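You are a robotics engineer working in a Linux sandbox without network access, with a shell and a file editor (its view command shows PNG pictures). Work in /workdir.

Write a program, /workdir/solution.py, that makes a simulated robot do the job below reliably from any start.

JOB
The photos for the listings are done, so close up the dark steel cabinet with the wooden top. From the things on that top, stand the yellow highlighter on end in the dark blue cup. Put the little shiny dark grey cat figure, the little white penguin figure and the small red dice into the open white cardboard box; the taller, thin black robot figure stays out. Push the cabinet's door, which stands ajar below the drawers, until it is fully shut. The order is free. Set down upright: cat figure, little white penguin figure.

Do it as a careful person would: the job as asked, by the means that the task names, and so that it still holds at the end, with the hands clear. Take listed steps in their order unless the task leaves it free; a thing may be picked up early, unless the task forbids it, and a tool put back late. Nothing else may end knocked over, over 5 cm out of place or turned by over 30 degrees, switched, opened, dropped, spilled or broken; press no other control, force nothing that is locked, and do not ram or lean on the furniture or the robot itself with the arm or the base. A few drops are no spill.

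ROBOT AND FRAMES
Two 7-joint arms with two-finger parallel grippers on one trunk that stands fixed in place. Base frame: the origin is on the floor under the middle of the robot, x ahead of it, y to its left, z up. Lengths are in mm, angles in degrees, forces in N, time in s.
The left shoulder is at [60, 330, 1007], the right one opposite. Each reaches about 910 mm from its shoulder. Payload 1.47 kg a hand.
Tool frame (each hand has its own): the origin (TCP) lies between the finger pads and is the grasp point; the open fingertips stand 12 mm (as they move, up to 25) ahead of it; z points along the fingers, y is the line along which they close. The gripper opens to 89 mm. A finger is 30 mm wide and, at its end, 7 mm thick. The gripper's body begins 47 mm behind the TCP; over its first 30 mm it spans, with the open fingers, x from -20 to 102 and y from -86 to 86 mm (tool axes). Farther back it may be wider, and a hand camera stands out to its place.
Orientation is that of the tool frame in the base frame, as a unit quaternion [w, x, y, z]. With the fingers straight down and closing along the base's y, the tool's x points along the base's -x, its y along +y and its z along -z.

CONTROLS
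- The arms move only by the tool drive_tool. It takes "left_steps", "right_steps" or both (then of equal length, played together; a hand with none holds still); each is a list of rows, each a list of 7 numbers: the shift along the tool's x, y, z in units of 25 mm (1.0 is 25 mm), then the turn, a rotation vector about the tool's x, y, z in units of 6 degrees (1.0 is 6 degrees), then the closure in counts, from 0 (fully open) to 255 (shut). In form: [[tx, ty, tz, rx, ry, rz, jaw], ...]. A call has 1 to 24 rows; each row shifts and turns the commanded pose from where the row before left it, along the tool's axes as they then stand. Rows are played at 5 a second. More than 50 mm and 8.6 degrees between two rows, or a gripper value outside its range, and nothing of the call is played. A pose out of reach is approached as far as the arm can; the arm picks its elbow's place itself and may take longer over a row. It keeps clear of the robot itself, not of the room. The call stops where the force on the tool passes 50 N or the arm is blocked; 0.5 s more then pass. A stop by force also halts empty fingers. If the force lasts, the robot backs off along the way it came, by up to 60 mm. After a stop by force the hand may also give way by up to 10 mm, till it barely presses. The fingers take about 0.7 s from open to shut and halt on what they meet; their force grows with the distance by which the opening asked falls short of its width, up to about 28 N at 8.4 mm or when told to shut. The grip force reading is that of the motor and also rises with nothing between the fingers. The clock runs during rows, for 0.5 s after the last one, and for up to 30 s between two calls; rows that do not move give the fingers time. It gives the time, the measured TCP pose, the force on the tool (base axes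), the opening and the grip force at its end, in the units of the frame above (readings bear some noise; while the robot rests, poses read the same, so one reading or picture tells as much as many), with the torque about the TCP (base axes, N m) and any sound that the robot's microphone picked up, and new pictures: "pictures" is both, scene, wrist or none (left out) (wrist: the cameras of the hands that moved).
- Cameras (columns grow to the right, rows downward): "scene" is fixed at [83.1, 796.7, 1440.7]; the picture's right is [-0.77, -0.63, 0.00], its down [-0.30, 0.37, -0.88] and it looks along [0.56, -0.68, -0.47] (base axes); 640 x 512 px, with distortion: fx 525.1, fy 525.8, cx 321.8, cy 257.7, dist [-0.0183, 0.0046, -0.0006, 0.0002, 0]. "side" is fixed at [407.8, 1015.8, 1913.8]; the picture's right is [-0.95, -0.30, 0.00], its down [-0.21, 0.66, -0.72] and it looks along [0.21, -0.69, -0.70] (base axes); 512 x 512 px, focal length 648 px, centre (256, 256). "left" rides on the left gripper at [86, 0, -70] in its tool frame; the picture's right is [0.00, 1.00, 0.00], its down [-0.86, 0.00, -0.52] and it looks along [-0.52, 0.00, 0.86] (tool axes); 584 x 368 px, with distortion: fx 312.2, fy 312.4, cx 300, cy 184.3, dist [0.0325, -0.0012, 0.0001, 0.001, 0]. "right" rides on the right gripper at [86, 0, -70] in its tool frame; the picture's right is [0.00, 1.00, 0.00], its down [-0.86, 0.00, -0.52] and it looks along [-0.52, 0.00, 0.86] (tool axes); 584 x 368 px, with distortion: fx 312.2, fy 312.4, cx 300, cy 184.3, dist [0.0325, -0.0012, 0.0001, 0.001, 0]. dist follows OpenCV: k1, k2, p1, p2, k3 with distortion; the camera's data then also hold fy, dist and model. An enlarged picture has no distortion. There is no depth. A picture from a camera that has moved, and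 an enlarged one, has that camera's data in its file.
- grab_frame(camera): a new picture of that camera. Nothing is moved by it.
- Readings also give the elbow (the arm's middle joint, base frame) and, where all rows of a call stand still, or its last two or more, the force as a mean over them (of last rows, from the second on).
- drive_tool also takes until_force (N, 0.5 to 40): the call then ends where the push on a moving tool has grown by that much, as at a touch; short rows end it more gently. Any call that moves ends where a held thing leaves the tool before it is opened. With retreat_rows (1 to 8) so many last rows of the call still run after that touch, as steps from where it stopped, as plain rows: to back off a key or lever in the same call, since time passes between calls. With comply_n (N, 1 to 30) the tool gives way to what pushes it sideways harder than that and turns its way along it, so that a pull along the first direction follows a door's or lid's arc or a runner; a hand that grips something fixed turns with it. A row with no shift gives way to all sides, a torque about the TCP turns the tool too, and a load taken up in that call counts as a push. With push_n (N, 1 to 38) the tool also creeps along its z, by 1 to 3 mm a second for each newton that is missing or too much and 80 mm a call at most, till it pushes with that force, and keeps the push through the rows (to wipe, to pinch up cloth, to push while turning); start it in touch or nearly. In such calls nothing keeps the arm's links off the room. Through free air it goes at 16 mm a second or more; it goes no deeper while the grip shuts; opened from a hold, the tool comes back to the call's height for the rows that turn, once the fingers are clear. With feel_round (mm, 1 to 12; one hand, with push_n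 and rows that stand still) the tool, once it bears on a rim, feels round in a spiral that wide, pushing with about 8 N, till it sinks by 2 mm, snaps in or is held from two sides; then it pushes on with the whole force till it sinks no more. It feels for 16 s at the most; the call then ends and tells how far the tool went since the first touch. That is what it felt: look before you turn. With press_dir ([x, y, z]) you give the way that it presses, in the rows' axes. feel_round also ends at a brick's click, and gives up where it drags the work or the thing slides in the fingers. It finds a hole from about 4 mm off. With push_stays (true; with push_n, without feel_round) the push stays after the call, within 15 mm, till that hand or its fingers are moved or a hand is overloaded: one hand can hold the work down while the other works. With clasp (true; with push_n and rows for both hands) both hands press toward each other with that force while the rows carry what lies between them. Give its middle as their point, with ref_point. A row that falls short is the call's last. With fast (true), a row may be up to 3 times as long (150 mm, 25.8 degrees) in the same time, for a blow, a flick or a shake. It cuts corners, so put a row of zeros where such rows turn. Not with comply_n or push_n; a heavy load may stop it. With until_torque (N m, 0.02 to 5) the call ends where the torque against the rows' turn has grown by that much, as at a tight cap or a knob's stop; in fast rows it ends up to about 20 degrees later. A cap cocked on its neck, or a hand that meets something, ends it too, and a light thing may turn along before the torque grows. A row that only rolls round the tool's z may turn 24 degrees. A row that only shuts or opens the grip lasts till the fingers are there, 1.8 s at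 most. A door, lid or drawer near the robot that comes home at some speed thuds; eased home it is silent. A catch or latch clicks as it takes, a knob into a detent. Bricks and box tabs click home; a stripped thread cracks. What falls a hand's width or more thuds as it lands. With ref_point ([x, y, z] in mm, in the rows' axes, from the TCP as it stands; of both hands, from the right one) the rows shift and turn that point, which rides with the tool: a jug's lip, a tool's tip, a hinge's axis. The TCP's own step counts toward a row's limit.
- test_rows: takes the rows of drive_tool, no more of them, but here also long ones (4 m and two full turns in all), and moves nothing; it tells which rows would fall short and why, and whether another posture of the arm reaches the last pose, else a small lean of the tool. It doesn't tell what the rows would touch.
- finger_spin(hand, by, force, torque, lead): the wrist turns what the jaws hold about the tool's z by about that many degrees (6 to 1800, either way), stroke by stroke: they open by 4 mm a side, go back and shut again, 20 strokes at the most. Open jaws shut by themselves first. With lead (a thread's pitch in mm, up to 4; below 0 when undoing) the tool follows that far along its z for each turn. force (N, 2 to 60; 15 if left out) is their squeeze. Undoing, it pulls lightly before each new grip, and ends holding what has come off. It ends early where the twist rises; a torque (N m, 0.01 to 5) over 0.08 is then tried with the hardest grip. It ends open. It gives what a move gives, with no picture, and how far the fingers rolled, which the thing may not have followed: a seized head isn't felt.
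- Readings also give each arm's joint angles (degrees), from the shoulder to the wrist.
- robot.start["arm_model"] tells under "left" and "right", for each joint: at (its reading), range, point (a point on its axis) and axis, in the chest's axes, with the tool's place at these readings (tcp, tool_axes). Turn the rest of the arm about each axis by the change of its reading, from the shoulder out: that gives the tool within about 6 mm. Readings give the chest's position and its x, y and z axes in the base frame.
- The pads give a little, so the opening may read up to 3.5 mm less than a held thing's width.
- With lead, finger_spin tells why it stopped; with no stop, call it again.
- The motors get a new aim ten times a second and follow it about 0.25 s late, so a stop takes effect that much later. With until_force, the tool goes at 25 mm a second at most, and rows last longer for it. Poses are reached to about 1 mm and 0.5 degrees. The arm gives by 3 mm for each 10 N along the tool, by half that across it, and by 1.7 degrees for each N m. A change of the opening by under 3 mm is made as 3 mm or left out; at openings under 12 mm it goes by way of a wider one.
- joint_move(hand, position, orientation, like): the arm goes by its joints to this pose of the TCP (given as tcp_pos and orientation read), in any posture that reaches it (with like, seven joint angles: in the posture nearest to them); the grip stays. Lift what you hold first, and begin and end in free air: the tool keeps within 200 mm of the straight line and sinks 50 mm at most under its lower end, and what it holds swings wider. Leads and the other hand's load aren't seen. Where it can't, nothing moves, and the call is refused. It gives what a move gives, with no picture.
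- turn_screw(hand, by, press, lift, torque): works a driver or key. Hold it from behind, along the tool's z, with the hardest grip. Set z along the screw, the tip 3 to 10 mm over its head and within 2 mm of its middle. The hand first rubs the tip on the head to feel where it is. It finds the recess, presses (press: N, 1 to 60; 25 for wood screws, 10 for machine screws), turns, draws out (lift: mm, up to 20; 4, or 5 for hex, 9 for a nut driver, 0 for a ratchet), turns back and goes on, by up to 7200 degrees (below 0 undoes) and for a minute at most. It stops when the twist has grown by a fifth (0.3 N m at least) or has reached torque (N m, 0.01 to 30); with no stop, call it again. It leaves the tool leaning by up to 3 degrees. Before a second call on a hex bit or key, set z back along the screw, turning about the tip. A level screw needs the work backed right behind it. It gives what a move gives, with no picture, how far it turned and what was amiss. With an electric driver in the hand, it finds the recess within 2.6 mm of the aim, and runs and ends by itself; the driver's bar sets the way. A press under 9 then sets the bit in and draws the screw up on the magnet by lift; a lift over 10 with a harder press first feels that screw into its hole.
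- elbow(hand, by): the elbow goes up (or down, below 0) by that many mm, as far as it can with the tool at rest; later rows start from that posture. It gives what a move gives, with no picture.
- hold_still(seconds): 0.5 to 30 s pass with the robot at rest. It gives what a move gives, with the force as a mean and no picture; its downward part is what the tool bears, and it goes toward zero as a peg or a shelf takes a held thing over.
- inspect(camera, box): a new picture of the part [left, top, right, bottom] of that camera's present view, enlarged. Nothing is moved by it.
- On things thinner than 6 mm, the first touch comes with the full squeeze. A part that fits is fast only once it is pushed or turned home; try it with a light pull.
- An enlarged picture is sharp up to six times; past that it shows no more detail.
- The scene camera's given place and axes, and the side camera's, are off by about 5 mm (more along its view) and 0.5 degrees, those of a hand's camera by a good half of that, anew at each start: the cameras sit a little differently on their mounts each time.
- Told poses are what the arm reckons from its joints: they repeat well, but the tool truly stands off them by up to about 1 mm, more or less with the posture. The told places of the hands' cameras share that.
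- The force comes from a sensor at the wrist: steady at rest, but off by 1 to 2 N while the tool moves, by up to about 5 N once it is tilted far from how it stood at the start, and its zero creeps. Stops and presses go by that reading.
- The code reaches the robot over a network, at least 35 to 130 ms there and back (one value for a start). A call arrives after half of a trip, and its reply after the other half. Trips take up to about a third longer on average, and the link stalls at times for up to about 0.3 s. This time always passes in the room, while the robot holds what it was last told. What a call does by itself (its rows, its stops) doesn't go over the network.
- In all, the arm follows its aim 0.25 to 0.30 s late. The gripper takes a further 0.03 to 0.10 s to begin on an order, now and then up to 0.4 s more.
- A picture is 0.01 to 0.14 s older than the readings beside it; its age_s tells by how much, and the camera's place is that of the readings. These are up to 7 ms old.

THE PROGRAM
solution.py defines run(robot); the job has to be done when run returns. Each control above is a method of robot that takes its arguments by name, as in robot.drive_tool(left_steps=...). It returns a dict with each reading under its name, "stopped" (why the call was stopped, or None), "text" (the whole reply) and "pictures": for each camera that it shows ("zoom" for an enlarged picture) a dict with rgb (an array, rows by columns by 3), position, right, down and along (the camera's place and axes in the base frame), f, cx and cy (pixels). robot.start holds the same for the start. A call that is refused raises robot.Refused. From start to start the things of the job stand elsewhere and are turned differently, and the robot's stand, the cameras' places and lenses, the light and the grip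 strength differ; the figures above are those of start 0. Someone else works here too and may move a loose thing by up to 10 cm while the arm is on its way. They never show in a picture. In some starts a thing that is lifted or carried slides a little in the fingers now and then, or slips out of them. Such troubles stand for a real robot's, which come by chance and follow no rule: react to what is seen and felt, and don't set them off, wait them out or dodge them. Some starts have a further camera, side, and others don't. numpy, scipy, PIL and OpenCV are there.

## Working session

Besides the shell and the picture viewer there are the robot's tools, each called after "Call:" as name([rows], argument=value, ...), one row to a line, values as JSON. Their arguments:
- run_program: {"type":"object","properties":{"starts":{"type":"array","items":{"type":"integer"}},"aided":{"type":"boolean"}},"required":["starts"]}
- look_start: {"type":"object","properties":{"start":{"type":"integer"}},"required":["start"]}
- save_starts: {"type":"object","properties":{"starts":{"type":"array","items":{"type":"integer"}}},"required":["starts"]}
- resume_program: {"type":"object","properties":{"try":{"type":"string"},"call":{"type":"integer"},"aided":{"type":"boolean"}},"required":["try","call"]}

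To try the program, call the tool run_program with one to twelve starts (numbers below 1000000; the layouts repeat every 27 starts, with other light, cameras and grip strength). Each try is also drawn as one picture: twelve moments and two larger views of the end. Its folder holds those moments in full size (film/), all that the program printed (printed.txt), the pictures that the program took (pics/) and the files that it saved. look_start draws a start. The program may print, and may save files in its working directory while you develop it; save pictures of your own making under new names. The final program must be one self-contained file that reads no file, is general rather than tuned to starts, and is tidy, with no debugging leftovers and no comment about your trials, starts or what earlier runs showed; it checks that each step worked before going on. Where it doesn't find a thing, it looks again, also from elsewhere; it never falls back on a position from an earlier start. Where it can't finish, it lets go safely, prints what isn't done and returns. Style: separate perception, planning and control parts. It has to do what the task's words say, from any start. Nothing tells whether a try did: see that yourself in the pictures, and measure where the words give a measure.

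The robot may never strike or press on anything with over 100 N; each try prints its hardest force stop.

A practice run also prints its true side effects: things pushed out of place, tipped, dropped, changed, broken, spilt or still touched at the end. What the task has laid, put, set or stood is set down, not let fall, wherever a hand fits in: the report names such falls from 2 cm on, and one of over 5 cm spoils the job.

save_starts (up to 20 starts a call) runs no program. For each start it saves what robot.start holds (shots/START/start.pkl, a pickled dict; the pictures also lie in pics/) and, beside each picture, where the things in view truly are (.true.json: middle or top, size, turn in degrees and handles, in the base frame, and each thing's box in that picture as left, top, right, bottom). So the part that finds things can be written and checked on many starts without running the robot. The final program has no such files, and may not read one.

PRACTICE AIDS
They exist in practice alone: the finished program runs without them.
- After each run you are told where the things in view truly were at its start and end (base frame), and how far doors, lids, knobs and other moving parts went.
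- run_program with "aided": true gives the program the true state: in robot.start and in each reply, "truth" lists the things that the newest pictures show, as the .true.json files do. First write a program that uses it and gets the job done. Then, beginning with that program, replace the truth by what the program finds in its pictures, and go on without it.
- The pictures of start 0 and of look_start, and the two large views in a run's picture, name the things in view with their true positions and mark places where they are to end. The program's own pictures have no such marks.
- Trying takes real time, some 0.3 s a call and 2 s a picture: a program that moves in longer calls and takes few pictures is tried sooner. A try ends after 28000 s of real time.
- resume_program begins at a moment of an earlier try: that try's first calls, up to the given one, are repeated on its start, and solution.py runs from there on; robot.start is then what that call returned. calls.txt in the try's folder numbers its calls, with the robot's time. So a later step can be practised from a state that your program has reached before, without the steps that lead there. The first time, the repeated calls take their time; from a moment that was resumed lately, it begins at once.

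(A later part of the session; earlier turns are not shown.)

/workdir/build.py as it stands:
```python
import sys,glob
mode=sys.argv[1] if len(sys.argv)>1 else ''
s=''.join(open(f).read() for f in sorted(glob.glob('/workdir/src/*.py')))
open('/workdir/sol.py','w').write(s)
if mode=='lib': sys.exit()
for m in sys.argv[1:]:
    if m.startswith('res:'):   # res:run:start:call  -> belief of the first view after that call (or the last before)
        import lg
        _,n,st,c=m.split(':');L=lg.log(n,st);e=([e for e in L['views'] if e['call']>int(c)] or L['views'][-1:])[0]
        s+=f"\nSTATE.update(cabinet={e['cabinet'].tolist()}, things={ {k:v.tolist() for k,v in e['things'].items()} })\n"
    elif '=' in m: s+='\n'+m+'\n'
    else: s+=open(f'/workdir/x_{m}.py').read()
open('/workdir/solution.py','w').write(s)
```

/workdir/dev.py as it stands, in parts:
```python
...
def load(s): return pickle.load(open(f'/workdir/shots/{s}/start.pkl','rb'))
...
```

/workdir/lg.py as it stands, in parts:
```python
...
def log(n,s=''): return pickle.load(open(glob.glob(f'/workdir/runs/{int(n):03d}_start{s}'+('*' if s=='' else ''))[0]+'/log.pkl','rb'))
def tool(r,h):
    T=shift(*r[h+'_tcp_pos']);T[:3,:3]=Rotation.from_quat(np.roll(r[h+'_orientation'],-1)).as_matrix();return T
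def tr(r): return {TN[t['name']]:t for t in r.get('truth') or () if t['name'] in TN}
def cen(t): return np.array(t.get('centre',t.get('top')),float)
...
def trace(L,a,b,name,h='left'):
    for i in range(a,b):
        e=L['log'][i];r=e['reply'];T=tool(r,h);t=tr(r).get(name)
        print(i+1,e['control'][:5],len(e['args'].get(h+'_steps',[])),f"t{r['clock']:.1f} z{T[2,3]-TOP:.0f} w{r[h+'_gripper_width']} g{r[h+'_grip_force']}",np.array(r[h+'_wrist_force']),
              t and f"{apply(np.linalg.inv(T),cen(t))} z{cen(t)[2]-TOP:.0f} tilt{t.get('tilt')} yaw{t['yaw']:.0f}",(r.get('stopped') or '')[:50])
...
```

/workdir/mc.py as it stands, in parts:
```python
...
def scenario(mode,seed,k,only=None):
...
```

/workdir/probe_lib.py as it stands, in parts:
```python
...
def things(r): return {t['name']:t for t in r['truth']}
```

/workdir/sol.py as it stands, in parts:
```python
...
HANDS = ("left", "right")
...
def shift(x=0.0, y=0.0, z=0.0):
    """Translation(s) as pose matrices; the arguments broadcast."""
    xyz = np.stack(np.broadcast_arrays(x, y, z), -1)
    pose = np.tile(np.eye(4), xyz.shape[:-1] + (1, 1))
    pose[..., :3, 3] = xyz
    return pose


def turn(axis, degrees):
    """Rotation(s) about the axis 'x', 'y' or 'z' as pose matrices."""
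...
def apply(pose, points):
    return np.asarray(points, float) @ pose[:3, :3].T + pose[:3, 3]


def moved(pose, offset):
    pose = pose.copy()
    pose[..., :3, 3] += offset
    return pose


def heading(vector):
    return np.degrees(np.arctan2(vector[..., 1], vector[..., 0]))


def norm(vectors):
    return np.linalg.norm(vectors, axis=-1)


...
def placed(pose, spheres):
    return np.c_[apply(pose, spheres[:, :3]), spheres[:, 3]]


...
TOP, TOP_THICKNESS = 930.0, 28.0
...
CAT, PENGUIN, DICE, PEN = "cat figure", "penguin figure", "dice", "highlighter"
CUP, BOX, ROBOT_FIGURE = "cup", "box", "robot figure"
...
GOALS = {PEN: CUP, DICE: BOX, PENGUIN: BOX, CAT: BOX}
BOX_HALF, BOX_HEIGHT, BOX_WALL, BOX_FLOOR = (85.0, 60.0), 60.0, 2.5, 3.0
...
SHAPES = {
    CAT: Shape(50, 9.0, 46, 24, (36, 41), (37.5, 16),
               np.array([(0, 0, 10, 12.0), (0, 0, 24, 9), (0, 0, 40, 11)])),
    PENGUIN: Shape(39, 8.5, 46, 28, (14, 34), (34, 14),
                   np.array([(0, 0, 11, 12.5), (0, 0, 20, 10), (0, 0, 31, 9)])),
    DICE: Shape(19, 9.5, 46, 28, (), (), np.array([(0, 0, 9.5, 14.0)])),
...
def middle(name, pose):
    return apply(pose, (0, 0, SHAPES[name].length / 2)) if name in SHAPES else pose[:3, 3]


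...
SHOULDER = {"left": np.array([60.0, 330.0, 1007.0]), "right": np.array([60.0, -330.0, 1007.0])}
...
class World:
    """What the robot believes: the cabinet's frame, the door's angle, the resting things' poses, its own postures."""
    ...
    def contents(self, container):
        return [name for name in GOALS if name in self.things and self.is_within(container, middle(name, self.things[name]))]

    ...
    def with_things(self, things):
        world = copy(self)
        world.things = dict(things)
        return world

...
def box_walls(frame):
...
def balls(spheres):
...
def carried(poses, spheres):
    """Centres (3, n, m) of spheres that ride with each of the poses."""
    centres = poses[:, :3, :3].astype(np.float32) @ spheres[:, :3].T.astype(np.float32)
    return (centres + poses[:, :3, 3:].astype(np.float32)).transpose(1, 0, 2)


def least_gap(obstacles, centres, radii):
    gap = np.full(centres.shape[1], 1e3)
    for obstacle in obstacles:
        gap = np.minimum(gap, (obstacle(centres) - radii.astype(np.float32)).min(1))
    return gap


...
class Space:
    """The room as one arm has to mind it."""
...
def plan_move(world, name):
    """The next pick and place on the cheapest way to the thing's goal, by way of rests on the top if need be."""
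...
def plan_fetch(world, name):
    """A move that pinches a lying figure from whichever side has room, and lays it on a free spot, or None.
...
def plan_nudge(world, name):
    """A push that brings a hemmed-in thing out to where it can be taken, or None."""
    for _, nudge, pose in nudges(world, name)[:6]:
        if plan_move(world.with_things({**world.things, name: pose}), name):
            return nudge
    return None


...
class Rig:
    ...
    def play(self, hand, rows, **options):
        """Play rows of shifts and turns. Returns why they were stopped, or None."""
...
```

```bash
cd /workdir && cat > t60.py <<'EOF'
from lg import *
L=log(22,123)
trace(L,39,44,PEN,'right');print()
trace(L,84,89,PEN,'right');print()
trace(L,119,126,PEN,'left');print()
L=log(22,110)
trace(L,127,132,PENGUIN,'left');print()
trace(L,212,221,PENGUIN,'left');print()
EOF
OMP_NUM_THREADS=1 python3 t60.py
```

```text
40 grab_ 0 t52.9 z36 w42.8 g0.0 [ 0.   0.5 -0.1] [-1.6  2.2 56.2] z7 tilt14 yaw157 
41 drive 3 t54.2 z28 w42.8 g0.0 [ 0.  -0.3 -0.3] [ 4.5  2.6 49.3] z7 tilt14 yaw157 
42 drive 1 t55.2 z28 w22.4 g25.9 [ 0.4 -0.2  0. ] [ 5.6  0.1 48.8] z8 tilt9 yaw156 
43 drive 10 t57.1 z77 w0.0 g18.4 [ 0.1 -0.2 -0.7] [-36.4 -32.4  76. ] z7 tilt166 yaw163 stopped in row 7 (right hand): the held thing left
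44 joint 0 t59.5 z164 w0.0 g18.8 [-0.2 -0.2 -0.7] [-96.1  -8.3 155.6] z7 tilt166 yaw163 

85 drive 3 t114.9 z30 w41.6 g0.1 [ 0.  -0.1  0.1] [11.5 -2.8 47.1] z7 tilt166 yaw163 
86 drive 1 t116.1 z30 w22.8 g25.8 [ 0.3  0.3 -0.1] [12.3 -0.9 47.5] z7 tilt166 yaw164 
87 drive 10 t118.7 z104 w22.8 g25.9 [ 0.3  0.1 -0.2] [12.8 -1.8 47.3] z82 tilt167 yaw163 
88 joint 0 t120.5 z150 w0.0 g21.2 [ 0.1  0.3 -0.2] [-130.5   33.1   94.8] z7 tilt166 yaw172 stopped (right hand): the held thing left the tool
89 joint 0 t122.2 z189 w0.0 g21.1 [-0.5  0.2  0.3] [-138.7  -82.3  188.5] z7 tilt166 yaw172 

120 drive 3 t161.4 z28 w41.6 g0.2 [-2.1  1.8 -0.6] [ 4.9 -2.5 50. ] z7 tilt166 yaw172 
121 drive 1 t162.6 z28 w22.8 g26.1 [-2.   1.3 -0.1] [ 5.6 -1.5 49.8] z8 tilt165 yaw173 
122 drive 10 t166.0 z102 w22.8 g26.2 [-2.2  1.7 -0.3] [ 5.4 -1.9 50. ] z82 tilt165 yaw173 
123 joint 0 t167.5 z128 w22.8 g25.8 [-2.4  1.3 -0.6] [ 4.7 -1.7 49.9] z107 tilt178 yaw170 
124 joint 0 t168.8 z151 w22.8 g25.9 [-2.1  1.5  0.2] [ 5.  -1.  49.6] z128 tilt160 yaw168 
125 joint 0 t170.3 z172 w0.0 g13.8 [-2.   1.7  0.3] [-27.   69.2 174.8] z10 tilt14 yaw128 stopped (left hand): the held thing left the tool;
126 joint 0 t171.6 z185 w0.0 g13.3 [-1.2  0.9  0.3] [ 75.7 124.8 174.8] z10 tilt14 yaw128 

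128 drive 3 t180.9 z32 w46.8 g0.1 [0.  0.1 0.1] [ 0.3 -0.4 11.6] z20 tilt0 yaw-79 
129 drive 1 t182.2 z32 w17.2 g24.7 [ 0.  -0.1  0. ] [-0.4 -0.4 11.8] z20 tilt0 yaw-79 
130 drive 10 t184.9 z106 w14.0 g24.9 [-0.1 -0.1 -0.3] [ 4.3  1.4 31.7] z74 tilt14 yaw-65 
131 joint 0 t186.6 z112 w0.0 g19.5 [-0.8  0.9 -0.6] [  9.4   6.7 104. ] z8 tilt94 yaw93 stopped (left hand): the held thing left the tool;
132 joint 0 t188.8 z226 w0.0 g20.4 [-0.1 -0.3 -0.2] [-92.9 130.1 226.4] z8 tilt94 yaw93 

213 drive 3 t300.9 z32 w46.0 g0.0 [-0.3  0.   0. ] [-0.5 -1.2 11.9] z20 tilt0 yaw-67 
214 drive 1 t302.2 z32 w24.6 g24.9 [0.1 0.2 2.3] [-0.6 -0.1 12. ] z20 tilt1 yaw-67 
215 drive 10 t304.9 z106 w24.6 g24.9 [ 0.1 -0.2 -0.2] [-0.6  0.4 12.5] z93 tilt2 yaw-68 
216 joint 0 t307.7 z113 w24.6 g24.9 [ 0.1 -0.1  0.1] [-0.5  0.1 13. ] z100 tilt1 yaw-53 
217 joint 0 t309.0 z119 w24.6 g25.3 [ 0.2 -0.2  0.1] [-0.6  0.1 11.9] z107 tilt3 yaw-39 
218 joint 0 t310.3 z124 w24.6 g24.8 [ 0.2  0.  -0.2] [ 0.   0.3 12.9] z111 tilt4 yaw-25 
219 joint 0 t312.1 z108 w0.0 g18.2 [0.2 0.1 0. ] [-13.2   1.5  97.2] z11 tilt93 yaw-8 stopped (left hand): the held thing left the tool;
220 joint 0 t312.7 z108 w0.0 g17.9 [ 0.   0.  -0.1] [-13.1   1.5  97.4] z11 tilt93 yaw-8 stopped (left hand): the held thing left the tool;
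221 joint 0 t314.9 z202 w0.0 g18.3 [ 0.1 -0.1  0. ] [-31.3  85.  194.1] z11 tilt93 yaw-8 
```

```bash
cd /workdir && ls runs/022_start110 && grep -H -A3 "not in the hand\|left the tool" runs/0{15,16,17,18,19,20,21,22}_start*/notes.txt | grep -i "dic\|high\|box" | grep -v "^--" | cut -c6-170 | head -60
```

```text
calls.txt
film
film.png
log.pkl
notes.txt
pics
printed.txt
solution.py
015_start19/notes.txt-160 #118 survey  cat[5,-3] pen/L[1,-1] dic[-3,-1] hig[-3,-14] rob[851,398] cup[1,-2] box[1,1]
015_start19/notes.txt-199 #149 survey  cat[5,-1] pen/L[0,-1] dic[-3,-1] hig[-3,-14] rob[851,398] cup[1,-2] box[1,1]
017_start59/notes.txt-59 #39 survey  cat[-2,0] pen/L[4,4]!TILT0 dic[-1,1] hig/L[0,1] rob[211,992] cup[0,1] box[-1,0]
017_start59/notes.txt-81 #46 pick high l cost 3.9 w15.9 h20 rest False
017_start59/notes.txt-183 #127 look_into_box  box[0,1] dic[0,1] missing []
017_start59/notes.txt-183 #119 survey  cat[-2,1] pen/L[5,3]!TILT0 dic[0,1] hig[1,9] rob[211,991] cup[0,-1] box[0,1]
017_start61/notes.txt-217 #164 survey  cat/L[1,0] pen[0,-1] dic[-4,0] hig[6,-12] rob[852,399] cup[0,-2] box[0,-2]
017_start69/notes.txt-85 #46 survey  cat[1,0] pen[-2,1] dic[-1,0] hig/L[3,3] rob[848,201] cup[-1,1] box[-1,1]
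017_start69/notes.txt-126 #62 pick high r cost 6.2 w18.7 h65 rest True
017_start69/notes.txt:351 #232 pick X the highlighter is not in the hand
017_start69/notes.txt-360 #247 survey  cat[1,0] pen[-1,0] dic[-1,0] hig/L[-2,-1] rob[642,-97] cup[-1,1] box[6,34]
017_start69/notes.txt-402 #256 pick dice r cost 0.4 w19.1 h31 rest False
017_start69/notes.txt-788 #558 look_into_box  box[97,-65] dic[135,28] pen/L[229,-81] cat/L[124,-112] missing []
017_start69/notes.txt-788 #544 survey  cat/L[124,-112] pen/L[229,-81] dic[135,28] hig/L[-2,0] rob[849,201] cup[0,1] box[97,-65]
017_start69/notes.txt-863 #611 look_into_box  box[97,-65] dic[135,28] pen/L[230,-80] cat/L[125,-114] missing []
017_start69/notes.txt-863 #597 survey  cat/L[125,-114] pen/L[230,-80] dic[135,28] hig/L[-1,0] rob[849,201] cup[0,1] box[97,-65]
018_start69/notes.txt-177 #101 look_into_box  box[0,0] dic[0,0] missing []
018_start69/notes.txt-177 #85 survey  cat[0,1] pen[-2,2] dic[0,0] hig[-2,-9] rob[850,202] cup[-1,-3] box[0,0]
020_start81/notes.txt:45 #16 pick X the highlighter is not in the hand
020_start81/notes.txt-55 #35 survey  cat[-2,3] pen[1,-3] dic[1,-1] hig/L[-1,-2] rob[850,500] cup[0,-1] box[0,0]
020_start81/notes.txt-76 #44 pick high l cost 3.6 w22.8 h20 rest False
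020_start88/notes.txt-176 #118 survey  cat[1,3] pen/L[4,-2] dic[-5,0] hig[-8,-12] rob[853,401] cup[0,0] box[0,0]
020_start95/notes.txt-886 #635 survey  cat[2,2] pen/L[1,1] dic[-3,0] hig[-13,6] rob[899,452] cup[0,-1] box[0,0]
020_start98/notes.txt-356 #248 survey  cat[2,3] pen/L[-1,2] dic[-45,-47] hig[2,-6] rob[901,452] cup[-1,-2] box[1,0]
021_start102/notes.txt-238 #156 survey  cat[2,-3] pen[2,-1] dic[-1,2] hig[-8,-10] rob[853,302] cup[-1,-1] box[0,0]
021_start105/notes.txt-235 #157 survey  cat[2,0] pen/L[5,0] dic[4,2] hig[-1,-17] rob[856,454] cup[2,2] box[2,3]
021_start81/notes.txt:44 #16 pick X the highlighter is not in the hand
021_start81/notes.txt-53 #35 survey  cat[-2,4] pen[2,-2] dic[1,-1] hig/L[-2,0] rob[847,498] cup[-1,-2] box[0,-1]
021_start81/notes.txt-75 #44 pick high l cost 3.6 w22.3 h20 rest False
021_start81/notes.txt-208 #148 survey  cat[-2,2] pen/L[0,-2] dic[-4,-1] hig[-1,-14] rob[850,499] cup[-1,-1] box[0,0]
021_start82/notes.txt:55 #34 set_down X the highlighter is not in the hand
021_start82/notes.txt-64 #43 survey  cat[1,2] pen[2,-3] dic[3,-1] hig/L[1,0] rob[853,400] cup[0,0] box[5,-1]
021_start82/notes.txt-87 #51 pick high l cost 4.7 w22.1 h20 rest False
021_start82/notes.txt-307 #223 survey  cat/L[4,-1] pen[1,-1] dic[-5,5] hig[2,14] rob[851,399] cup[-2,0] box[1,0]
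022_start110/notes.txt-199 #131 survey  cat[2,-3] pen/L[1,-1] dic[1,0] hig[-3,16] rob[212,917] cup[1,0] box[1,0]
022_start110/notes.txt-344 #232 look_into_box  box[1,0] dic[1,1] pen/L[1,0] missing []
022_start110/notes.txt-344 #220 survey  cat[3,-4] pen/L[1,0] dic[1,1] hig[-3,16] rob[212,917] cup[1,0] box[1,0]
022_start111/notes.txt:101 #59 pick X the dice is not in the hand
022_start111/notes.txt-109 #73 survey  cat[-1,-6] pen[-1,-3] dic[0,-3] hig[12,8] rob[247,1019] cup[1,-2] box[-1,-4]
022_start111/notes.txt-130 #82 pick dice l cost 0.0 w19.2 h27 rest False
022_start116/notes.txt-279 #184 survey  cat[2,2] pen[1,-2] dic[-2,-3] hig[-14,-5] rob[799,250] cup[-1,-1] box[0,-1]
022_start123/notes.txt:57 #18 pick X the highlighter is not in the hand
022_start123/notes.txt-83 #43 survey  cat[2,-1] pen[-1,0] dic[-1,-1] hig/L[-1,-2] rob[845,197] cup[-1,-2] box[-1,-1]
022_start123/notes.txt-119 #63 pick high r cost 5.0 w22.8 h23 rest False
022_start123/notes.txt-144 #88 survey  cat[1,-1] pen[-1,0] dic[-1,-1] hig/L[0,-2] rob[844,197] cup[-1,-2] box[-1,-1]
022_start123/notes.txt-166 #106 pick high l cost 3.6 w22.8 h20 rest False
022_start123/notes.txt-197 #136 look_into_box  box[-1,0] hig/L[2,1] missing []
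022_start123/notes.txt-197 #125 survey  cat[2,-2] pen[0,-2] dic[0,-2] hig/L[2,1] rob[846,197] cup[-1,-1] box[-1,0]
022_start123/notes.txt-220 #147 pick high l cost 8.8 w16.0 h63 rest True
```

```bash
cd /workdir && grep -B6 -A3 "^183 #127" runs/017_start59/notes.txt | cut -c1-170; echo; grep -B6 -A3 "^177 #101" runs/018_start69/notes.txt | cut -c1-170; echo;  grep -B6 -A6 "^356 #248" runs/020_start98/notes.txt | cut -c1-170; cat runs/017_start59/printed.txt runs/018_start69/printed.txt
cat > t61.py <<'EOF'
from lg import *
L=log(17,59);trace(L,112,121,DICE,'left');print()
L=log(18,69);trace(L,79,87,DICE,'right');print()
EOF
OMP_NUM_THREADS=1 python3 t61.py
```

```text
111 #78 look_into_cup  cup[0,-1] hig[1,9]
129 #82 pick dice l cost 0.0 w19.1 h27 rest False
141 #97 set_down X the box is not where it was
146 #106 find_container  box[-1,0]
153 STOP 118 stopped in row 5 (left hand): the held thing left the tool; the comman
154 #112 set_down X the left hand fell short by 10 mm: stopped in row 5 (left hand): the held thing left the tool; the commanded p
183 #127 look_into_box  box[0,1] dic[0,1] missing []
183 #119 survey  cat[-2,1] pen/L[5,3]!TILT0 dic[0,1] hig[1,9] rob[211,991] cup[0,-1] box[0,1]
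208 #141 examine  pen[0,-1]
232 #161 pick peng l cost 0.0 w24.4 h31 rest False

87    touch False dz-0.6 w21.6
92 #43 set_down  hig/L[4,1] tilt 90
101 #57 look_into_cup  cup[-1,-3] hig[-2,-9]
126 #65 pick dice r cost 0.8 w19.1 h32 rest False
138 STOP 84 stopped in row 4 (right hand): the held thing left the tool; the comma
139 #79 set_down X the right hand fell short by 16 mm: stopped in row 4 (right hand): the held thing left the tool; the commanded
177 #101 look_into_box  box[0,0] dic[0,0] missing []
177 #85 survey  cat[0,1] pen[-2,2] dic[0,0] hig[-2,-9] rob[850,202] cup[-1,-3] box[0,0]
192 #112 examine  pen[-1,0]
228 #124 pick peng r cost 0.6 w15.6 h53 rest False

297 #198 pick peng l cost -4.3 w38.4 h32 rest True
313    touch False dz2.2 w38.1
316 #212 set_down  pen/L[1,1] tilt 93
327 #222 examine  pen/L[-1,0]
345 STOP 248 stopped in row 4 (left hand): the held thing left the tool; the comman
345 #232 pick X the penguin figure is not in the hand
356 #248 survey  cat[2,3] pen/L[-1,2] dic[-45,-47] hig[2,-6] rob[901,452] cup[-1,-2] box[1,0]
370 #259 examine  pen/L[-1,1]
392 #269 pick peng l cost 12.1 w15.5 h46 rest True
408    touch True dz3.0 w15.5
412 #286 set_down  pen[-1,0] tilt 0
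428 #296 examine  pen[1,-1]
448 #310 pick peng l cost 3.9 w16.1 h53 rest False
Looking again, since the left arm left its path: stopped (left hand): the held thing left the tool; the commanded pose is now the measured one
Looking again, since the left hand fell short by 10 mm: stopped in row 5 (left hand): the held thing left the tool; the commanded pose is now the measured one
All done.
Looking again, since the right hand fell short by 16 mm: stopped in row 4 (right hand): the held thing left the tool; the commanded pose is now the measured one
All done.
113 joint 0 t148.4 z176 w18.8 g22.7 [ 0.3  0.  -0.1] [-2.4  0.5 21.9] z156 tilt30 yaw137 
114 joint 0 t149.7 z149 w18.8 g23.2 [0.6 0.  0.2] [-1.9  0.6 21.9] z127 tilt17 yaw117 
115 joint 0 t151.0 z104 w18.8 g22.3 [ 0.1  0.  -0.2] [-1.7  0.2 22.1] z82 tilt3 yaw95 
116 drive 1 t151.8 z103 w18.8 g22.5 [0.5 0.5 0. ] [-1.7  0.6 22.2] z81 tilt3 yaw95 
117 grab_ 0 t151.8 z103 w18.8 g22.5 [0.5 0.5 0. ] [-1.7  0.6 22.2] z81 tilt3 yaw95 
118 drive 6 t153.2 z84 w0.0 g18.5 [ 0.2  0.2 -0.5] [-1.8 -0.5 72.2] z12 tilt0 yaw95 stopped in row 5 (left hand): the held thing left 
119 drive 3 t154.4 z104 w0.0 g19.3 [ 0.4  0.1 -0.2] [-4.5  1.  92.4] z12 tilt0 yaw95 
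120 joint 0 t156.6 z208 w0.0 g18.8 [ 0.2 -0.1  0. ] [ 29.8  51.8 204.7] z12 tilt0 yaw95 
121 joint 0 t158.0 z269 w0.0 g18.8 [ 1.1 -0.2 -0.2] [  3.5 125.9 288. ] z12 tilt0 yaw95 

80 joint 0 t132.9 z135 w19.1 g27.9 [0.1 0.8 0. ] [-9.7 -1.4 20.5] z113 tilt8 yaw2 
81 joint 0 t134.7 z109 w19.1 g28.3 [ 0.   0.5 -0.2] [-9.7 -1.9 20.2] z87 tilt4 yaw7 
82 drive 1 t136.4 z107 w19.1 g28.2 [ 0.3  0.4 -0.1] [-9.1 -1.8 20.1] z86 tilt4 yaw7 
83 grab_ 0 t136.4 z107 w19.1 g28.2 [ 0.3  0.4 -0.1] [-9.1 -1.8 20.1] z86 tilt4 yaw7 
84 drive 7 t137.7 z94 w0.0 g22.8 [-0.1  0.3  0. ] [-32.7  -5.4  77.8] z12 tilt0 yaw12 stopped in row 4 (right hand): the held thing left
85 drive 3 t138.9 z108 w0.0 g22.6 [0.1 0.4 0.1] [-41.2  -4.5  90. ] z12 tilt0 yaw12 
86 joint 0 t140.9 z192 w0.0 g22.8 [ 0.   0.6 -0.1] [  -6.9 -187.9  207.9] z12 tilt0 yaw12 
87 joint 0 t143.1 z228 w0.0 g22.9 [0.4 0.7 0.3] [  89.7 -362.   264.4] z12 tilt0 yaw12 
```

```bash
cd /workdir && printf 'def run(robot):\n    robot.hold_still(seconds=1)\n' > solution.py
```

```text
(no output)
```

Call:
resume_program(try="018_start69", call=88)

```text
start 69: the program ran to its end; ended at 146 s after 1 calls; force stops 0; side effects: none; picture: runs/023_start69/film.png
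truly, at the start (base frame, mm): highlighter middle [727.0, -379.0, 937.0], turned 157.0 degrees; little cat figure middle [767.0, -168.0, 955.0], turned 114.0 degrees; open white box top [786.0, -6.0, 933.0], turned 96.0 degrees; little penguin figure middle [774.0, -270.0, 950.0], turned -70.0 degrees; dice middle [820.0, -207.0, 939.0], turned 2.0 degrees; second cabinet door middle [434.0, -421.0, 382.0], turned to 25.0 degrees (shut 0.0, open 110.0); light tent button middle [497.0, -485.0, 1130.0], slid to -0.0 (shut 0.0, open 2.0); brush cup middle [636.0, 170.0, 985.0], turned -169.0 degrees; turntable button middle [560.0, -665.0, 988.0], slid to -0.0 (shut 0.0, open 2.0)
truly, at the end (base frame, mm): highlighter middle [637.0, 176.0, 983.0], turned 158.0 degrees; little cat figure middle [767.0, -168.0, 955.0], turned 114.0 degrees; open white box top [786.0, -6.0, 933.0], turned 96.0 degrees; little penguin figure middle [774.0, -270.0, 950.0], turned -70.0 degrees; dice middle [795.0, -3.0, 942.0], turned 12.0 degrees; second cabinet door middle [434.0, -421.0, 382.0], turned to 25.0 degrees (shut 0.0, open 110.0); light tent button middle [497.0, -485.0, 1130.0], slid to -0.0 (shut 0.0, open 2.0)
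truly, parts that move: second cabinet door turns from 0 (shut) to 110 (open) degrees: 25 at the start, 25 to 25 on the way, 25 at the end; light tent button slides from 0 (shut) to 2 (open) mm: -0 at the start, -0 to -0 on the way, -0 at the end; turntable button slides from 0 (shut) to 2 (open) mm: -0 at the start, -0 to -0 on the way, -0 at the end; third cabinet shallow drawer slides from 0 (shut) to 320 (open) mm: 0 at the start, 0 to 0 on the way, 0 at the end; turntable plate turns from 0 (shut) to 360 (open) degrees: -0 at the start, -0 to -0 on the way, -0 at the end; second cabinet shallow drawer slides from 0 (shut) to 320 (open) mm: 0 at the start, 0 to 0 on the way, 0 at the end; second cabinet tool drawer slides from 0 (shut) to 320 (open) mm: 0 at the start, 0 to 0 on the way, 0 at the end; second cabinet lowest drawer slides from 0 (shut) to 320 (open) mm: 0 at the start, 0 to 0 on the way, 0 at the end
```

```bash
cd /workdir && python3 build.py && cat mc.py && ls t5*.py t6*.py && head -50 t57.py
```

```text
from off import *
# mc.py near|way|box seed count [thing]: a dropped thing slides till it touches something
def scenario(mode,seed,k,only=None):
    R=np.random.default_rng([seed,k])
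    s=int(R.integers(27));w=world(s);n=[PEN,DICE,PENGUIN,CAT][R.integers(4)] if mode!='box' else FIGURES[R.integers(2)]
    if only: n=[x for x in GOALS if x.startswith(only)][0]
    w,_=play(w,ORD[1:ORD.index(n)] if n!=PEN else [],[])
    if n!=PEN: del w.things[PEN]
    sp=Space(w,'left',without=(n,));S=SHAPES[n].spheres;gap=lambda p:least_gap(sp.obstacles,carried(p[None],S),S[:,3]-1.5)[0]
    for t in range(200):
        c=middle(n,w.things[n])[:2]+R.normal(size=2)*15
        if mode=='way': c=c+R.uniform(0.2,1)*(w.things[GOALS[n]][:2,3]-c)
        if mode=='box': c=apply(w.things[BOX],(*R.uniform(-1,1,2)*(60,40),0))[:2]
        yaw=R.uniform(0,360);mk=lambda c,yaw:shift(*c,TOP)@turn('z',yaw) if n==DICE else lying_pose(n,*c,yaw,TOP+3*(mode=='box'))
        if gap(mk(c,yaw))<0 or w.is_within(BOX,(*c,0))!=(mode=='box') or w.is_within(CUP,(*c,0)): continue
        a=R.uniform(0,6.3);d=np.array([np.cos(a),np.sin(a)])
        for step in range(int(R.exponential(60 if n==PEN else 35))):
            for dy in (0,2,-2):
                if gap(mk(c+d,yaw+dy))>=0: c,yaw=c+d,yaw+dy;break
            else: break
        if w.on_top((*c,0)): break
    w.things[n]=mk(c,yaw);return s,w,n
if __name__=='__main__':
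  mode,seed,count=sys.argv[1],int(sys.argv[2]),int(sys.argv[3]);res={}
  for k in range(count):
    s,w,n=scenario(mode,seed,k,sys.argv[4] if len(sys.argv)>4 else None);p=w.things[n];c=middle(n,p)[:2];S=SHAPES[n].spheres;sp=Space(w,'left',without=(n,))
    out=[];t=time.time();_,ok=play(w,[n],out)
    res.setdefault(n,[]).append(ok)
    if not ok or any(o in 'FN' for o in out):
        I=np.linalg.inv(w.cabinet);d=lambda o:least_gap([o],carried(p[None],S),S[:,3])[0]
        print('ok  ' if ok else 'FAIL',k,s,n[:3],apply(I,(*c,0))[:2].round(),f"dir{heading((I@p)[:3,2]):.0f} reach",[int(norm(np.r_[c,TOP]-SHOULDER[h])) for h in HANDS],f"box{d(box_walls(w.things[BOX])):.0f} cup{d(cup_wall(w.things[CUP])):.0f} any{least_gap(sp.obstacles,carried(p[None],S),S[:,3])[0]:.0f}",' | '.join(out)[:130],flush=True)
  print({n[:3]:f'{sum(v)}/{len(v)}' for n,v in res.items()})
t5.py
t50.py
t51.py
t52.py
t53.py
t54.py
t55.py
t56.py
t57.py
t58.py
t6.py
t60.py
t61.py
from lg import *
import sys
R={};rg=np.random.default_rng(0)
for d in [d for n in ('017','018','020') for d in sorted(glob.glob(f'runs/{n}_*'))][int(sys.argv[1])::2]:
    if d.endswith('017_start69') or d.endswith('77'): continue
    L=pickle.load(open(d+'/log.pkl','rb'))
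    for e in L['views']:
        if e['tag']!='pick': continue
        w=wd(e);n=min((n for n in GOALS if n in w.things),key=lambda n:norm((middle(n,w.things[n])-apply(e['tool'],(0,0,40)))[:2]));p=w.things[n]
        if n not in FIGURES or n not in e['truth'] or norm((cen(e['truth'][n])-middle(n,p))[:2])>8 or n in w.contents(BOX): continue
        v=mk(e)
        for tr_ in (0,1):
            s=search_for(n,[v],w,traced=tr_);U='U' if is_upright(p) else 'L'
            if s.judge(p).shown<0.25: continue
            f=s.refine(p,4,0.3);R.setdefault((tr_,'there',U),[]).append((f.match,f.filled,displacement(n,p,f.pose),norm((cen(e['truth'][n])-middle(n,f.pose))[:2])))
            for k in range(2):
                a=rg.uniform(0,6.3);q=moved(p,rg.uniform(12,50)*np.array([np.cos(a),np.sin(a),0]))
                if s.judge(q).shown<0.25: continue
                f=s.refine(q,4,0.3)
                R.setdefault((tr_,'gone',''),[]).append((f.match,f.filled if f.shown>0.1 else -1,displacement(n,q,f.pose),displacement(n,p,f.pose)))
pickle.dump(R,open(f'r{sys.argv[1]}.pkl','wb'))
```

```bash
cd /workdir && python3 build.py lib && cat > mc2.py <<'EOF'
from mc import *
# lying in the box: solvable now, and with the box drawn nearer?
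seed,count=int(sys.argv[1]),int(sys.argv[2]);tot=[0,0,0,0]
for k in range(count):
    s,w,n=scenario('box',seed,k);b=w.things[BOX][:3,3]
    h=min(HANDS,key=lambda h:norm(b-SHOULDER[h]));d=(SHOULDER[h]-b)*(1,1,0);D=norm(d);d/=D
    res=[]
    for pull in (0,40,100):
        ins=[BOX]+w.contents(BOX)
        w2=w.with_things({k_:(moved(v,pull*d) if k_ in ins else v) for k_,v in w.things.items()})
        out=[];_,ok=play(w2,[n],out);res.append(ok)
        if ok: break
    tot[len(res)-1 if ok else 3]+=1
    if len(res)>1:
        p=w.things[n];S=SHAPES[n].spheres;sp=Space(w,'left',without=(n,))
        print(k,s,n[:3],f'B{D:.0f} thing{norm((middle(n,p)-SHOULDER[h])[:2]):.0f} wall{least_gap([box_walls(w.things[BOX])],carried(p[None],S),S[:,3])[0]:.0f}',res,' | '.join(out)[:100],flush=True)
print(tot)
EOF
(OMP_NUM_THREADS=1 timeout 560 python3 mc2.py 1 16 > a.txt 2>&1 & OMP_NUM_THREADS=1 timeout 560 python3 mc2.py 2 16 > b.txt 2>&1; wait; cat a.txt b.txt)
```

```text
0 12 pen B832 thing880 wall6 [False, False, False] pen NONE
1 14 cat B851 thing873 wall11 [False, False, False] cat NONE
2 17 cat B865 thing876 wall7 [False, False, False] cat NONE
3 12 cat B832 thing805 wall-1 [False, False, False] cat NONE
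4 16 cat B625 thing662 wall-1 [False, False, False] cat NONE
5 22 cat B868 thing887 wall2 [False, False, False] cat NONE
6 19 cat B873 thing916 wall12 [False, False, False] cat NONE
7 21 cat B880 thing901 wall9 [False, False, False] cat NONE
8 1 pen B894 thing958 wall-1 [False, False, False] pen NONE
9 7 pen B854 thing907 wall-1 [False, False, False] pen NONE
10 5 pen B609 thing539 wall-1 [False, False, False] pen NONE
11 24 cat B813 thing873 wall-1 [False, True] cat l 13.0 t-39,52
13 7 pen B854 thing925 wall-1 [False, False, False] pen NONE
14 23 pen B497 thing443 wall-1 [False, False, False] pen NONE
15 7 pen B854 thing794 wall-1 [False, False, False] pen NONE
[1, 1, 0, 14]
0 22 cat B868 thing934 wall-0 [False, False, False] cat NONE
1 8 pen B853 thing814 wall-1 [False, False, False] pen NONE
2 13 pen B893 thing898 wall7 [False, False, False] pen NONE
3 25 cat B572 thing580 wall-1 [False, False, False] cat NONE
4 22 pen B868 thing914 wall-1 [False, False, False] pen NONE
5 20 pen B605 thing631 wall-1 [False, False, False] pen NONE
7 17 cat B865 thing901 wall-1 [False, False, True] cat l* 16.3 t35,35 | cat l 5.3 t60,-30
8 14 cat B851 thing906 wall-1 [False, False, False] cat NONE
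10 21 pen B880 thing834 wall16 [False, False, False] pen NONE
11 14 cat B851 thing885 wall2 [False, False, False] cat NONE
12 15 pen B795 thing773 wall-1 [False, False, False] pen NONE
13 21 pen B880 thing823 wall-1 [False, False, False] pen NONE
14 23 cat B497 thing459 wall9 [False, False, False] cat NONE
15 25 cat B572 thing556 wall-1 [False, False, False] cat NONE
[2, 0, 1, 13]
```

```bash
cd /workdir && (OMP_NUM_THREADS=1 timeout 570 python3 mc.py way 11 40 > a.txt 2>&1 & OMP_NUM_THREADS=1 timeout 570 python3 mc.py near 12 40 > b.txt 2>&1; wait; grep -v "^ok" a.txt | cut -c1-130; grep -c "^ok" a.txt; grep -v "^ok" b.txt | cut -c1-130;  grep -c "^ok" b.txt)
```

```text
FAIL 5 24 hig [232. -84.] dir-106 reach [791, 821] box78 cup-1 any-1 hig NONE
FAIL 13 3 dic [112. -16.] dir0 reach [452, 1033] box-1 cup57 any-1 dic NONE
FAIL 21 9 hig [207.  80.] dir-58 reach [499, 1094] box-1 cup24 any-1 hig NONE
FAIL 22 21 dic [307.  18.] dir0 reach [879, 869] box18 cup228 any18 dic NONE
FAIL 36 24 dic [234.  99.] dir0 reach [745, 919] box2 cup144 any2 dic NONE
{'hig': '11/13', 'cat': '7/7', 'dic': '8/11', 'pen': '9/9'}
3
{'dic': '7/7', 'pen': '15/15', 'cat': '10/10', 'hig': '8/8'}
5
```

```bash
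cd /workdir && cat > mc3.py <<'EOF'
from mc import *
import pickle
# cache in-box scenarios
seed,count=int(sys.argv[1]),int(sys.argv[2]);S=[]
for k in range(count):
    s,w,n=scenario('box',seed,k,'hig' if k%6==5 else None);S.append((s,n,w.cabinet,w.things,w.postures))
pickle.dump(S,open(f'sc{seed}.pkl','wb'))
EOF
(OMP_NUM_THREADS=1 timeout 570 python3 mc3.py 1 48 & OMP_NUM_THREADS=1 timeout 570 python3 mc3.py 2 48; wait); ls -la sc?.pkl; python3 - <<'EOF'
import pickle,numpy as np
from sol import *
S=pickle.load(open('sc1.pkl','rb'))+pickle.load(open('sc2.pkl','rb'))
B=np.array([min(norm((t[BOX][:3,3]-SHOULDER[h])[:2]) for h in HANDS) for s,n,c,t,p in S]);print(np.sort(B).round())
EOF
```

```text
-rw-r--r-- 1 agent agent 61523 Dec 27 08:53 sc1.pkl
-rw-r--r-- 1 agent agent 61367 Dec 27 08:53 sc2.pkl
[476. 476. 476. 497. 497. 497. 497. 541. 541. 541. 541. 541. 541. 541.
 572. 572. 572. 572. 593. 593. 593. 593. 605. 605. 605. 609. 609. 625.
 625. 625. 625. 625. 625. 625. 725. 782. 782. 784. 784. 785. 785. 785.
 785. 785. 795. 795. 813. 813. 822. 832. 832. 832. 851. 851. 851. 851.
 851. 851. 853. 853. 854. 854. 854. 854. 854. 854. 854. 854. 854. 854.
 857. 857. 857. 857. 865. 865. 865. 865. 868. 868. 868. 868. 868. 873.
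 873. 873. 880. 880. 880. 880. 893. 894. 894. 894. 894. 894.]
```

```bash
cd /workdir && cat > mc4.py <<'EOF'
from off import *
import pickle,sol
def load():
    out=[]
    for s,n,c,t,p in pickle.load(open('sc1.pkl','rb'))+pickle.load(open('sc2.pkl','rb')):
        w=World(c,dict(p));w.door_angle=25;w.things=dict(t);out.append((s,n,w,min(norm((t[BOX][:3,3]-SHOULDER[h])[:2]) for h in HANDS)))
    return out
def desc(w,n):
    p=np.linalg.inv(w.things[BOX])@w.things[n];S=SHAPES[n].spheres;c=placed(p,S)
    gx=(BOX_HALF[0]-2.5-np.abs(c[:,0])-c[:,3]).min();gy=(BOX_HALF[1]-2.5-np.abs(c[:,1])-c[:,3]).min()
    o=[least_gap([balls(placed(w.things[k],SHAPES[k].spheres))],carried(w.things[n][None],S),S[:,3])[0] for k in w.contents(BOX) if k!=n]
    return f"{n[:3]} at{middle(n,p)[:2].round()} dir{heading(p[:3,2]):.0f} gx{gx:.0f} gy{gy:.0f} oth{min(o+[99]):.0f}"
if __name__=='__main__':
    ok=[]
    for i,(s,n,w,B) in list(enumerate(load()))[int(sys.argv[1])::2]:
        if B>700: continue
        t=time.time();r='F' if plan_fetch(w,n) else 'M' if plan_move(w,n) else 'N' if plan_nudge(w,n) else '-'
        ok.append(r!='-');print(r,i,s,desc(w,n),f'{time.time()-t:.0f}s',flush=True)
    print(sum(ok),len(ok))
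EOF
(OMP_NUM_THREADS=1 timeout 570 python3 mc4.py 0 > a.txt 2>&1 & OMP_NUM_THREADS=1 timeout 570 python3 mc4.py 1 > b.txt 2>&1; wait; cat a.txt b.txt | sort)
```

```text
- 10 5 pen at[-54.  46.] dir159 gx9 gy-1 oth51 1s
- 14 23 pen at[67.  7.] dir-117 gx-1 gy31 oth41 1s
- 16 16 cat at[-55.  -6.] dir147 gx4 gy32 oth-0 1s
- 19 3 cat at[-50.  33.] dir-156 gx7 gy6 oth13 1s
- 21 16 pen at[ 34. -25.] dir-163 gx28 gy20 oth7 1s
- 32 16 cat at[71. 31.] dir83 gx-1 gy0 oth48 1s
- 4 16 cat at[ 2. 38.] dir40 gx58 gy-1 oth11 1s
- 46 3 cat at[-43. -33.] dir2 gx13 gy12 oth12 1s
- 51 25 cat at[66.  8.] dir64 gx-1 gy25 oth35 1s
- 62 23 cat at[58. 21.] dir-70 gx9 gy11 oth43 1s
- 63 25 cat at[58. 30.] dir157 gx-1 gy10 oth46 1s
- 66 9 cat at[-42. -15.] dir18 gx14 gy26 oth-1 1s
- 73 20 pen at[-24. -30.] dir79 gx45 gy7 oth-1 1s
- 77 2 hig at[ -9. -48.] dir-3 gx21 gy-1 oth99 1s
- 84 3 cat at[-38.  37.] dir157 gx20 gy3 oth11 1s
- 88 16 pen at[  9. -31.] dir43 gx56 gy8 oth-1 1s
- 89 16 hig at[12. 48.] dir177 gx18 gy-1 oth99 1s
- 94 2 pen at[  3. -41.] dir-42 gx62 gy-0 oth2 1s
- 95 3 hig at[18. 48.] dir176 gx13 gy-1 oth99 1s
7 18
8 16
F 12 23 pen at[-26.  -4.] dir-165 gx37 gy41 oth-1 1s
F 20 9 pen at[ 33. -10.] dir-21 gx30 gy34 oth40 1s
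F 27 23 pen at[-28.  17.] dir-67 gx39 gy20 oth13 1s
F 28 16 pen at[32.  0.] dir-2 gx30 gy45 oth-1 1s
F 36 3 pen at[ 35. -38.] dir72 gx35 gy-1 oth15 0s
F 37 3 pen at[-64.   5.] dir32 gx-1 gy37 oth61 0s
F 38 9 cat at[-5. 10.] dir-147 gx54 gy27 oth-1 0s
F 54 5 pen at[ 52. -12.] dir55 gx15 gy26 oth20 0s
F 57 25 pen at[ 31. -20.] dir-49 gx35 gy19 oth0 0s
F 67 25 pen at[63.  7.] dir18 gx-1 gy38 oth34 0s
F 92 2 pen at[35. 11.] dir-148 gx28 gy30 oth-1 1s
F 93 2 pen at[51.  9.] dir-166 gx11 gy34 oth11 1s
M 29 3 hig at[-34.   3.] dir21 gx-1 gy31 oth99 2s
M 53 20 hig at[16.  7.] dir-129 gx29 gy7 oth99 2s
M 83 20 hig at[ -4. -17.] dir-52 gx42 gy-1 oth99 2s
```

```bash
cd /workdir && cat runs/0{15,16,17,18,19,20,21,22}_start*/notes.txt | grep "touch" | awk '{print $3, $4}' | sed 's/dz//' | sort -k2 -n | awk '{printf "%s:%s ", substr($1,1,1), $2} END {print ""}' | tr ' ' '\n' | tail -32 | tr '\n' ' '; cat runs/0{15,16,17,18,19,20,21,22}_start*/notes.txt | grep -c touch
cat > t62.py <<'EOF'
from lg import *
# every natural loss: what fell, from where, where it ended
for d in [d for n in range(15,23) for d in sorted(glob.glob(f'runs/{n:03d}_*'))]:
    try: L=pickle.load(open(d+'/log.pkl','rb'))
    except Exception: continue
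    last=-9
    for i,e in enumerate(L['log']):
        if 'left the tool' in (e['reply'].get('stopped') or '') and i>last+2:
            last=i;h='left' if 'left hand' in e['reply']['stopped'] else 'right';r0=L['log'][i-1]['reply'];T=tool(r0,h);t0=tr(r0)
            c=[n for n in GOALS if n in t0]
            if not c: continue
            n=min(c,key=lambda n:norm(cen(t0[n])-T[:3,3]));later=[tr(x['reply']) for x in L['log'][i+1:i+12]]
            t1=[t[n] for t in later if n in t];b=[t[BOX] for t in [tr(x['reply']) for x in L['log'][:i]] if BOX in t]
            if not t1: print(d,n,'?');continue
            p=cen(t1[-1]);loc=apply(np.linalg.inv(shift(*cen(b[-1]))@turn('z',b[-1]['yaw'])),p) if b else np.zeros(3)
            T1=tool(e['reply'],h)
            print(d[5:],n[:4],e['tag'][:4],f"z{cen(t0[n])[2]-TOP:.0f} run {norm((p-cen(t0[n]))[:2]):.0f} tilt{t1[-1].get('tilt')} z{p[2]-TOP:.0f} box{loc[:2].round()}",'IN' if np.all(np.abs(loc[:2])<BOX_HALF) else '')
EOF
OMP_NUM_THREADS=1 python3 t62.py
```

```text
F:2.3 F:2.3 F:2.3 F:2.3 T:2.3 F:2.4 F:2.4 T:2.4 T:2.4 F:2.5 F:2.6 F:2.6 T:2.6 T:2.6 T:2.6 F:2.7 F:2.7 F:2.8 F:3.0 T:3.0 T:3.1 T:3.1 T:3.1 F:3.2 T:3.6 T:3.6 T:3.6 T:3.7 F:3.9 T:3.9 T:4.6  210
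015_start19 peng pick z20 run 44 tilt94 z8 box[118. 388.] 
017_start59 high set_ z125 run 141 tilt90 z11 box[-184.   65.] 
017_start59 dice set_ z81 run 3 tilt0 z12 box[  3. -18.] IN
017_start61 cat  pick z25 run 37 tilt92 z9 box[-57. 282.] 
017_start69 high set_ z121 run 188 tilt54 z10 box[-94.  22.] 
017_start69 high pick z7 run 16 tilt14 z7 box[-130.    7.] 
018_start69 dice set_ z86 run 19 tilt0 z12 box[ 2. -9.] IN
020_start95 peng pick z8 run 2 tilt93 z8 box[ 10. 240.] 
020_start98 peng pick z8 run 1 tilt93 z8 box[ 74. 200.] 
022_start110 peng set_ z74 run 38 tilt94 z8 box[-136.  -28.] 
022_start110 peng set_ z111 run 32 tilt93 z11 box[-53.   5.] IN
022_start111 dice pick z10 run 40 tilt0 z9 box[-125.  -81.] 
022_start116 cat  pick z25 run 8 tilt0 z25 box[ 77. 229.] 
022_start123 high pick z8 run 34 tilt166 z7 box[-329.   92.] 
022_start123 high set_ z82 run 228 tilt166 z7 box[-95.  91.] 
022_start123 high set_ z128 run 77 tilt14 z10 box[23. -6.] IN
```

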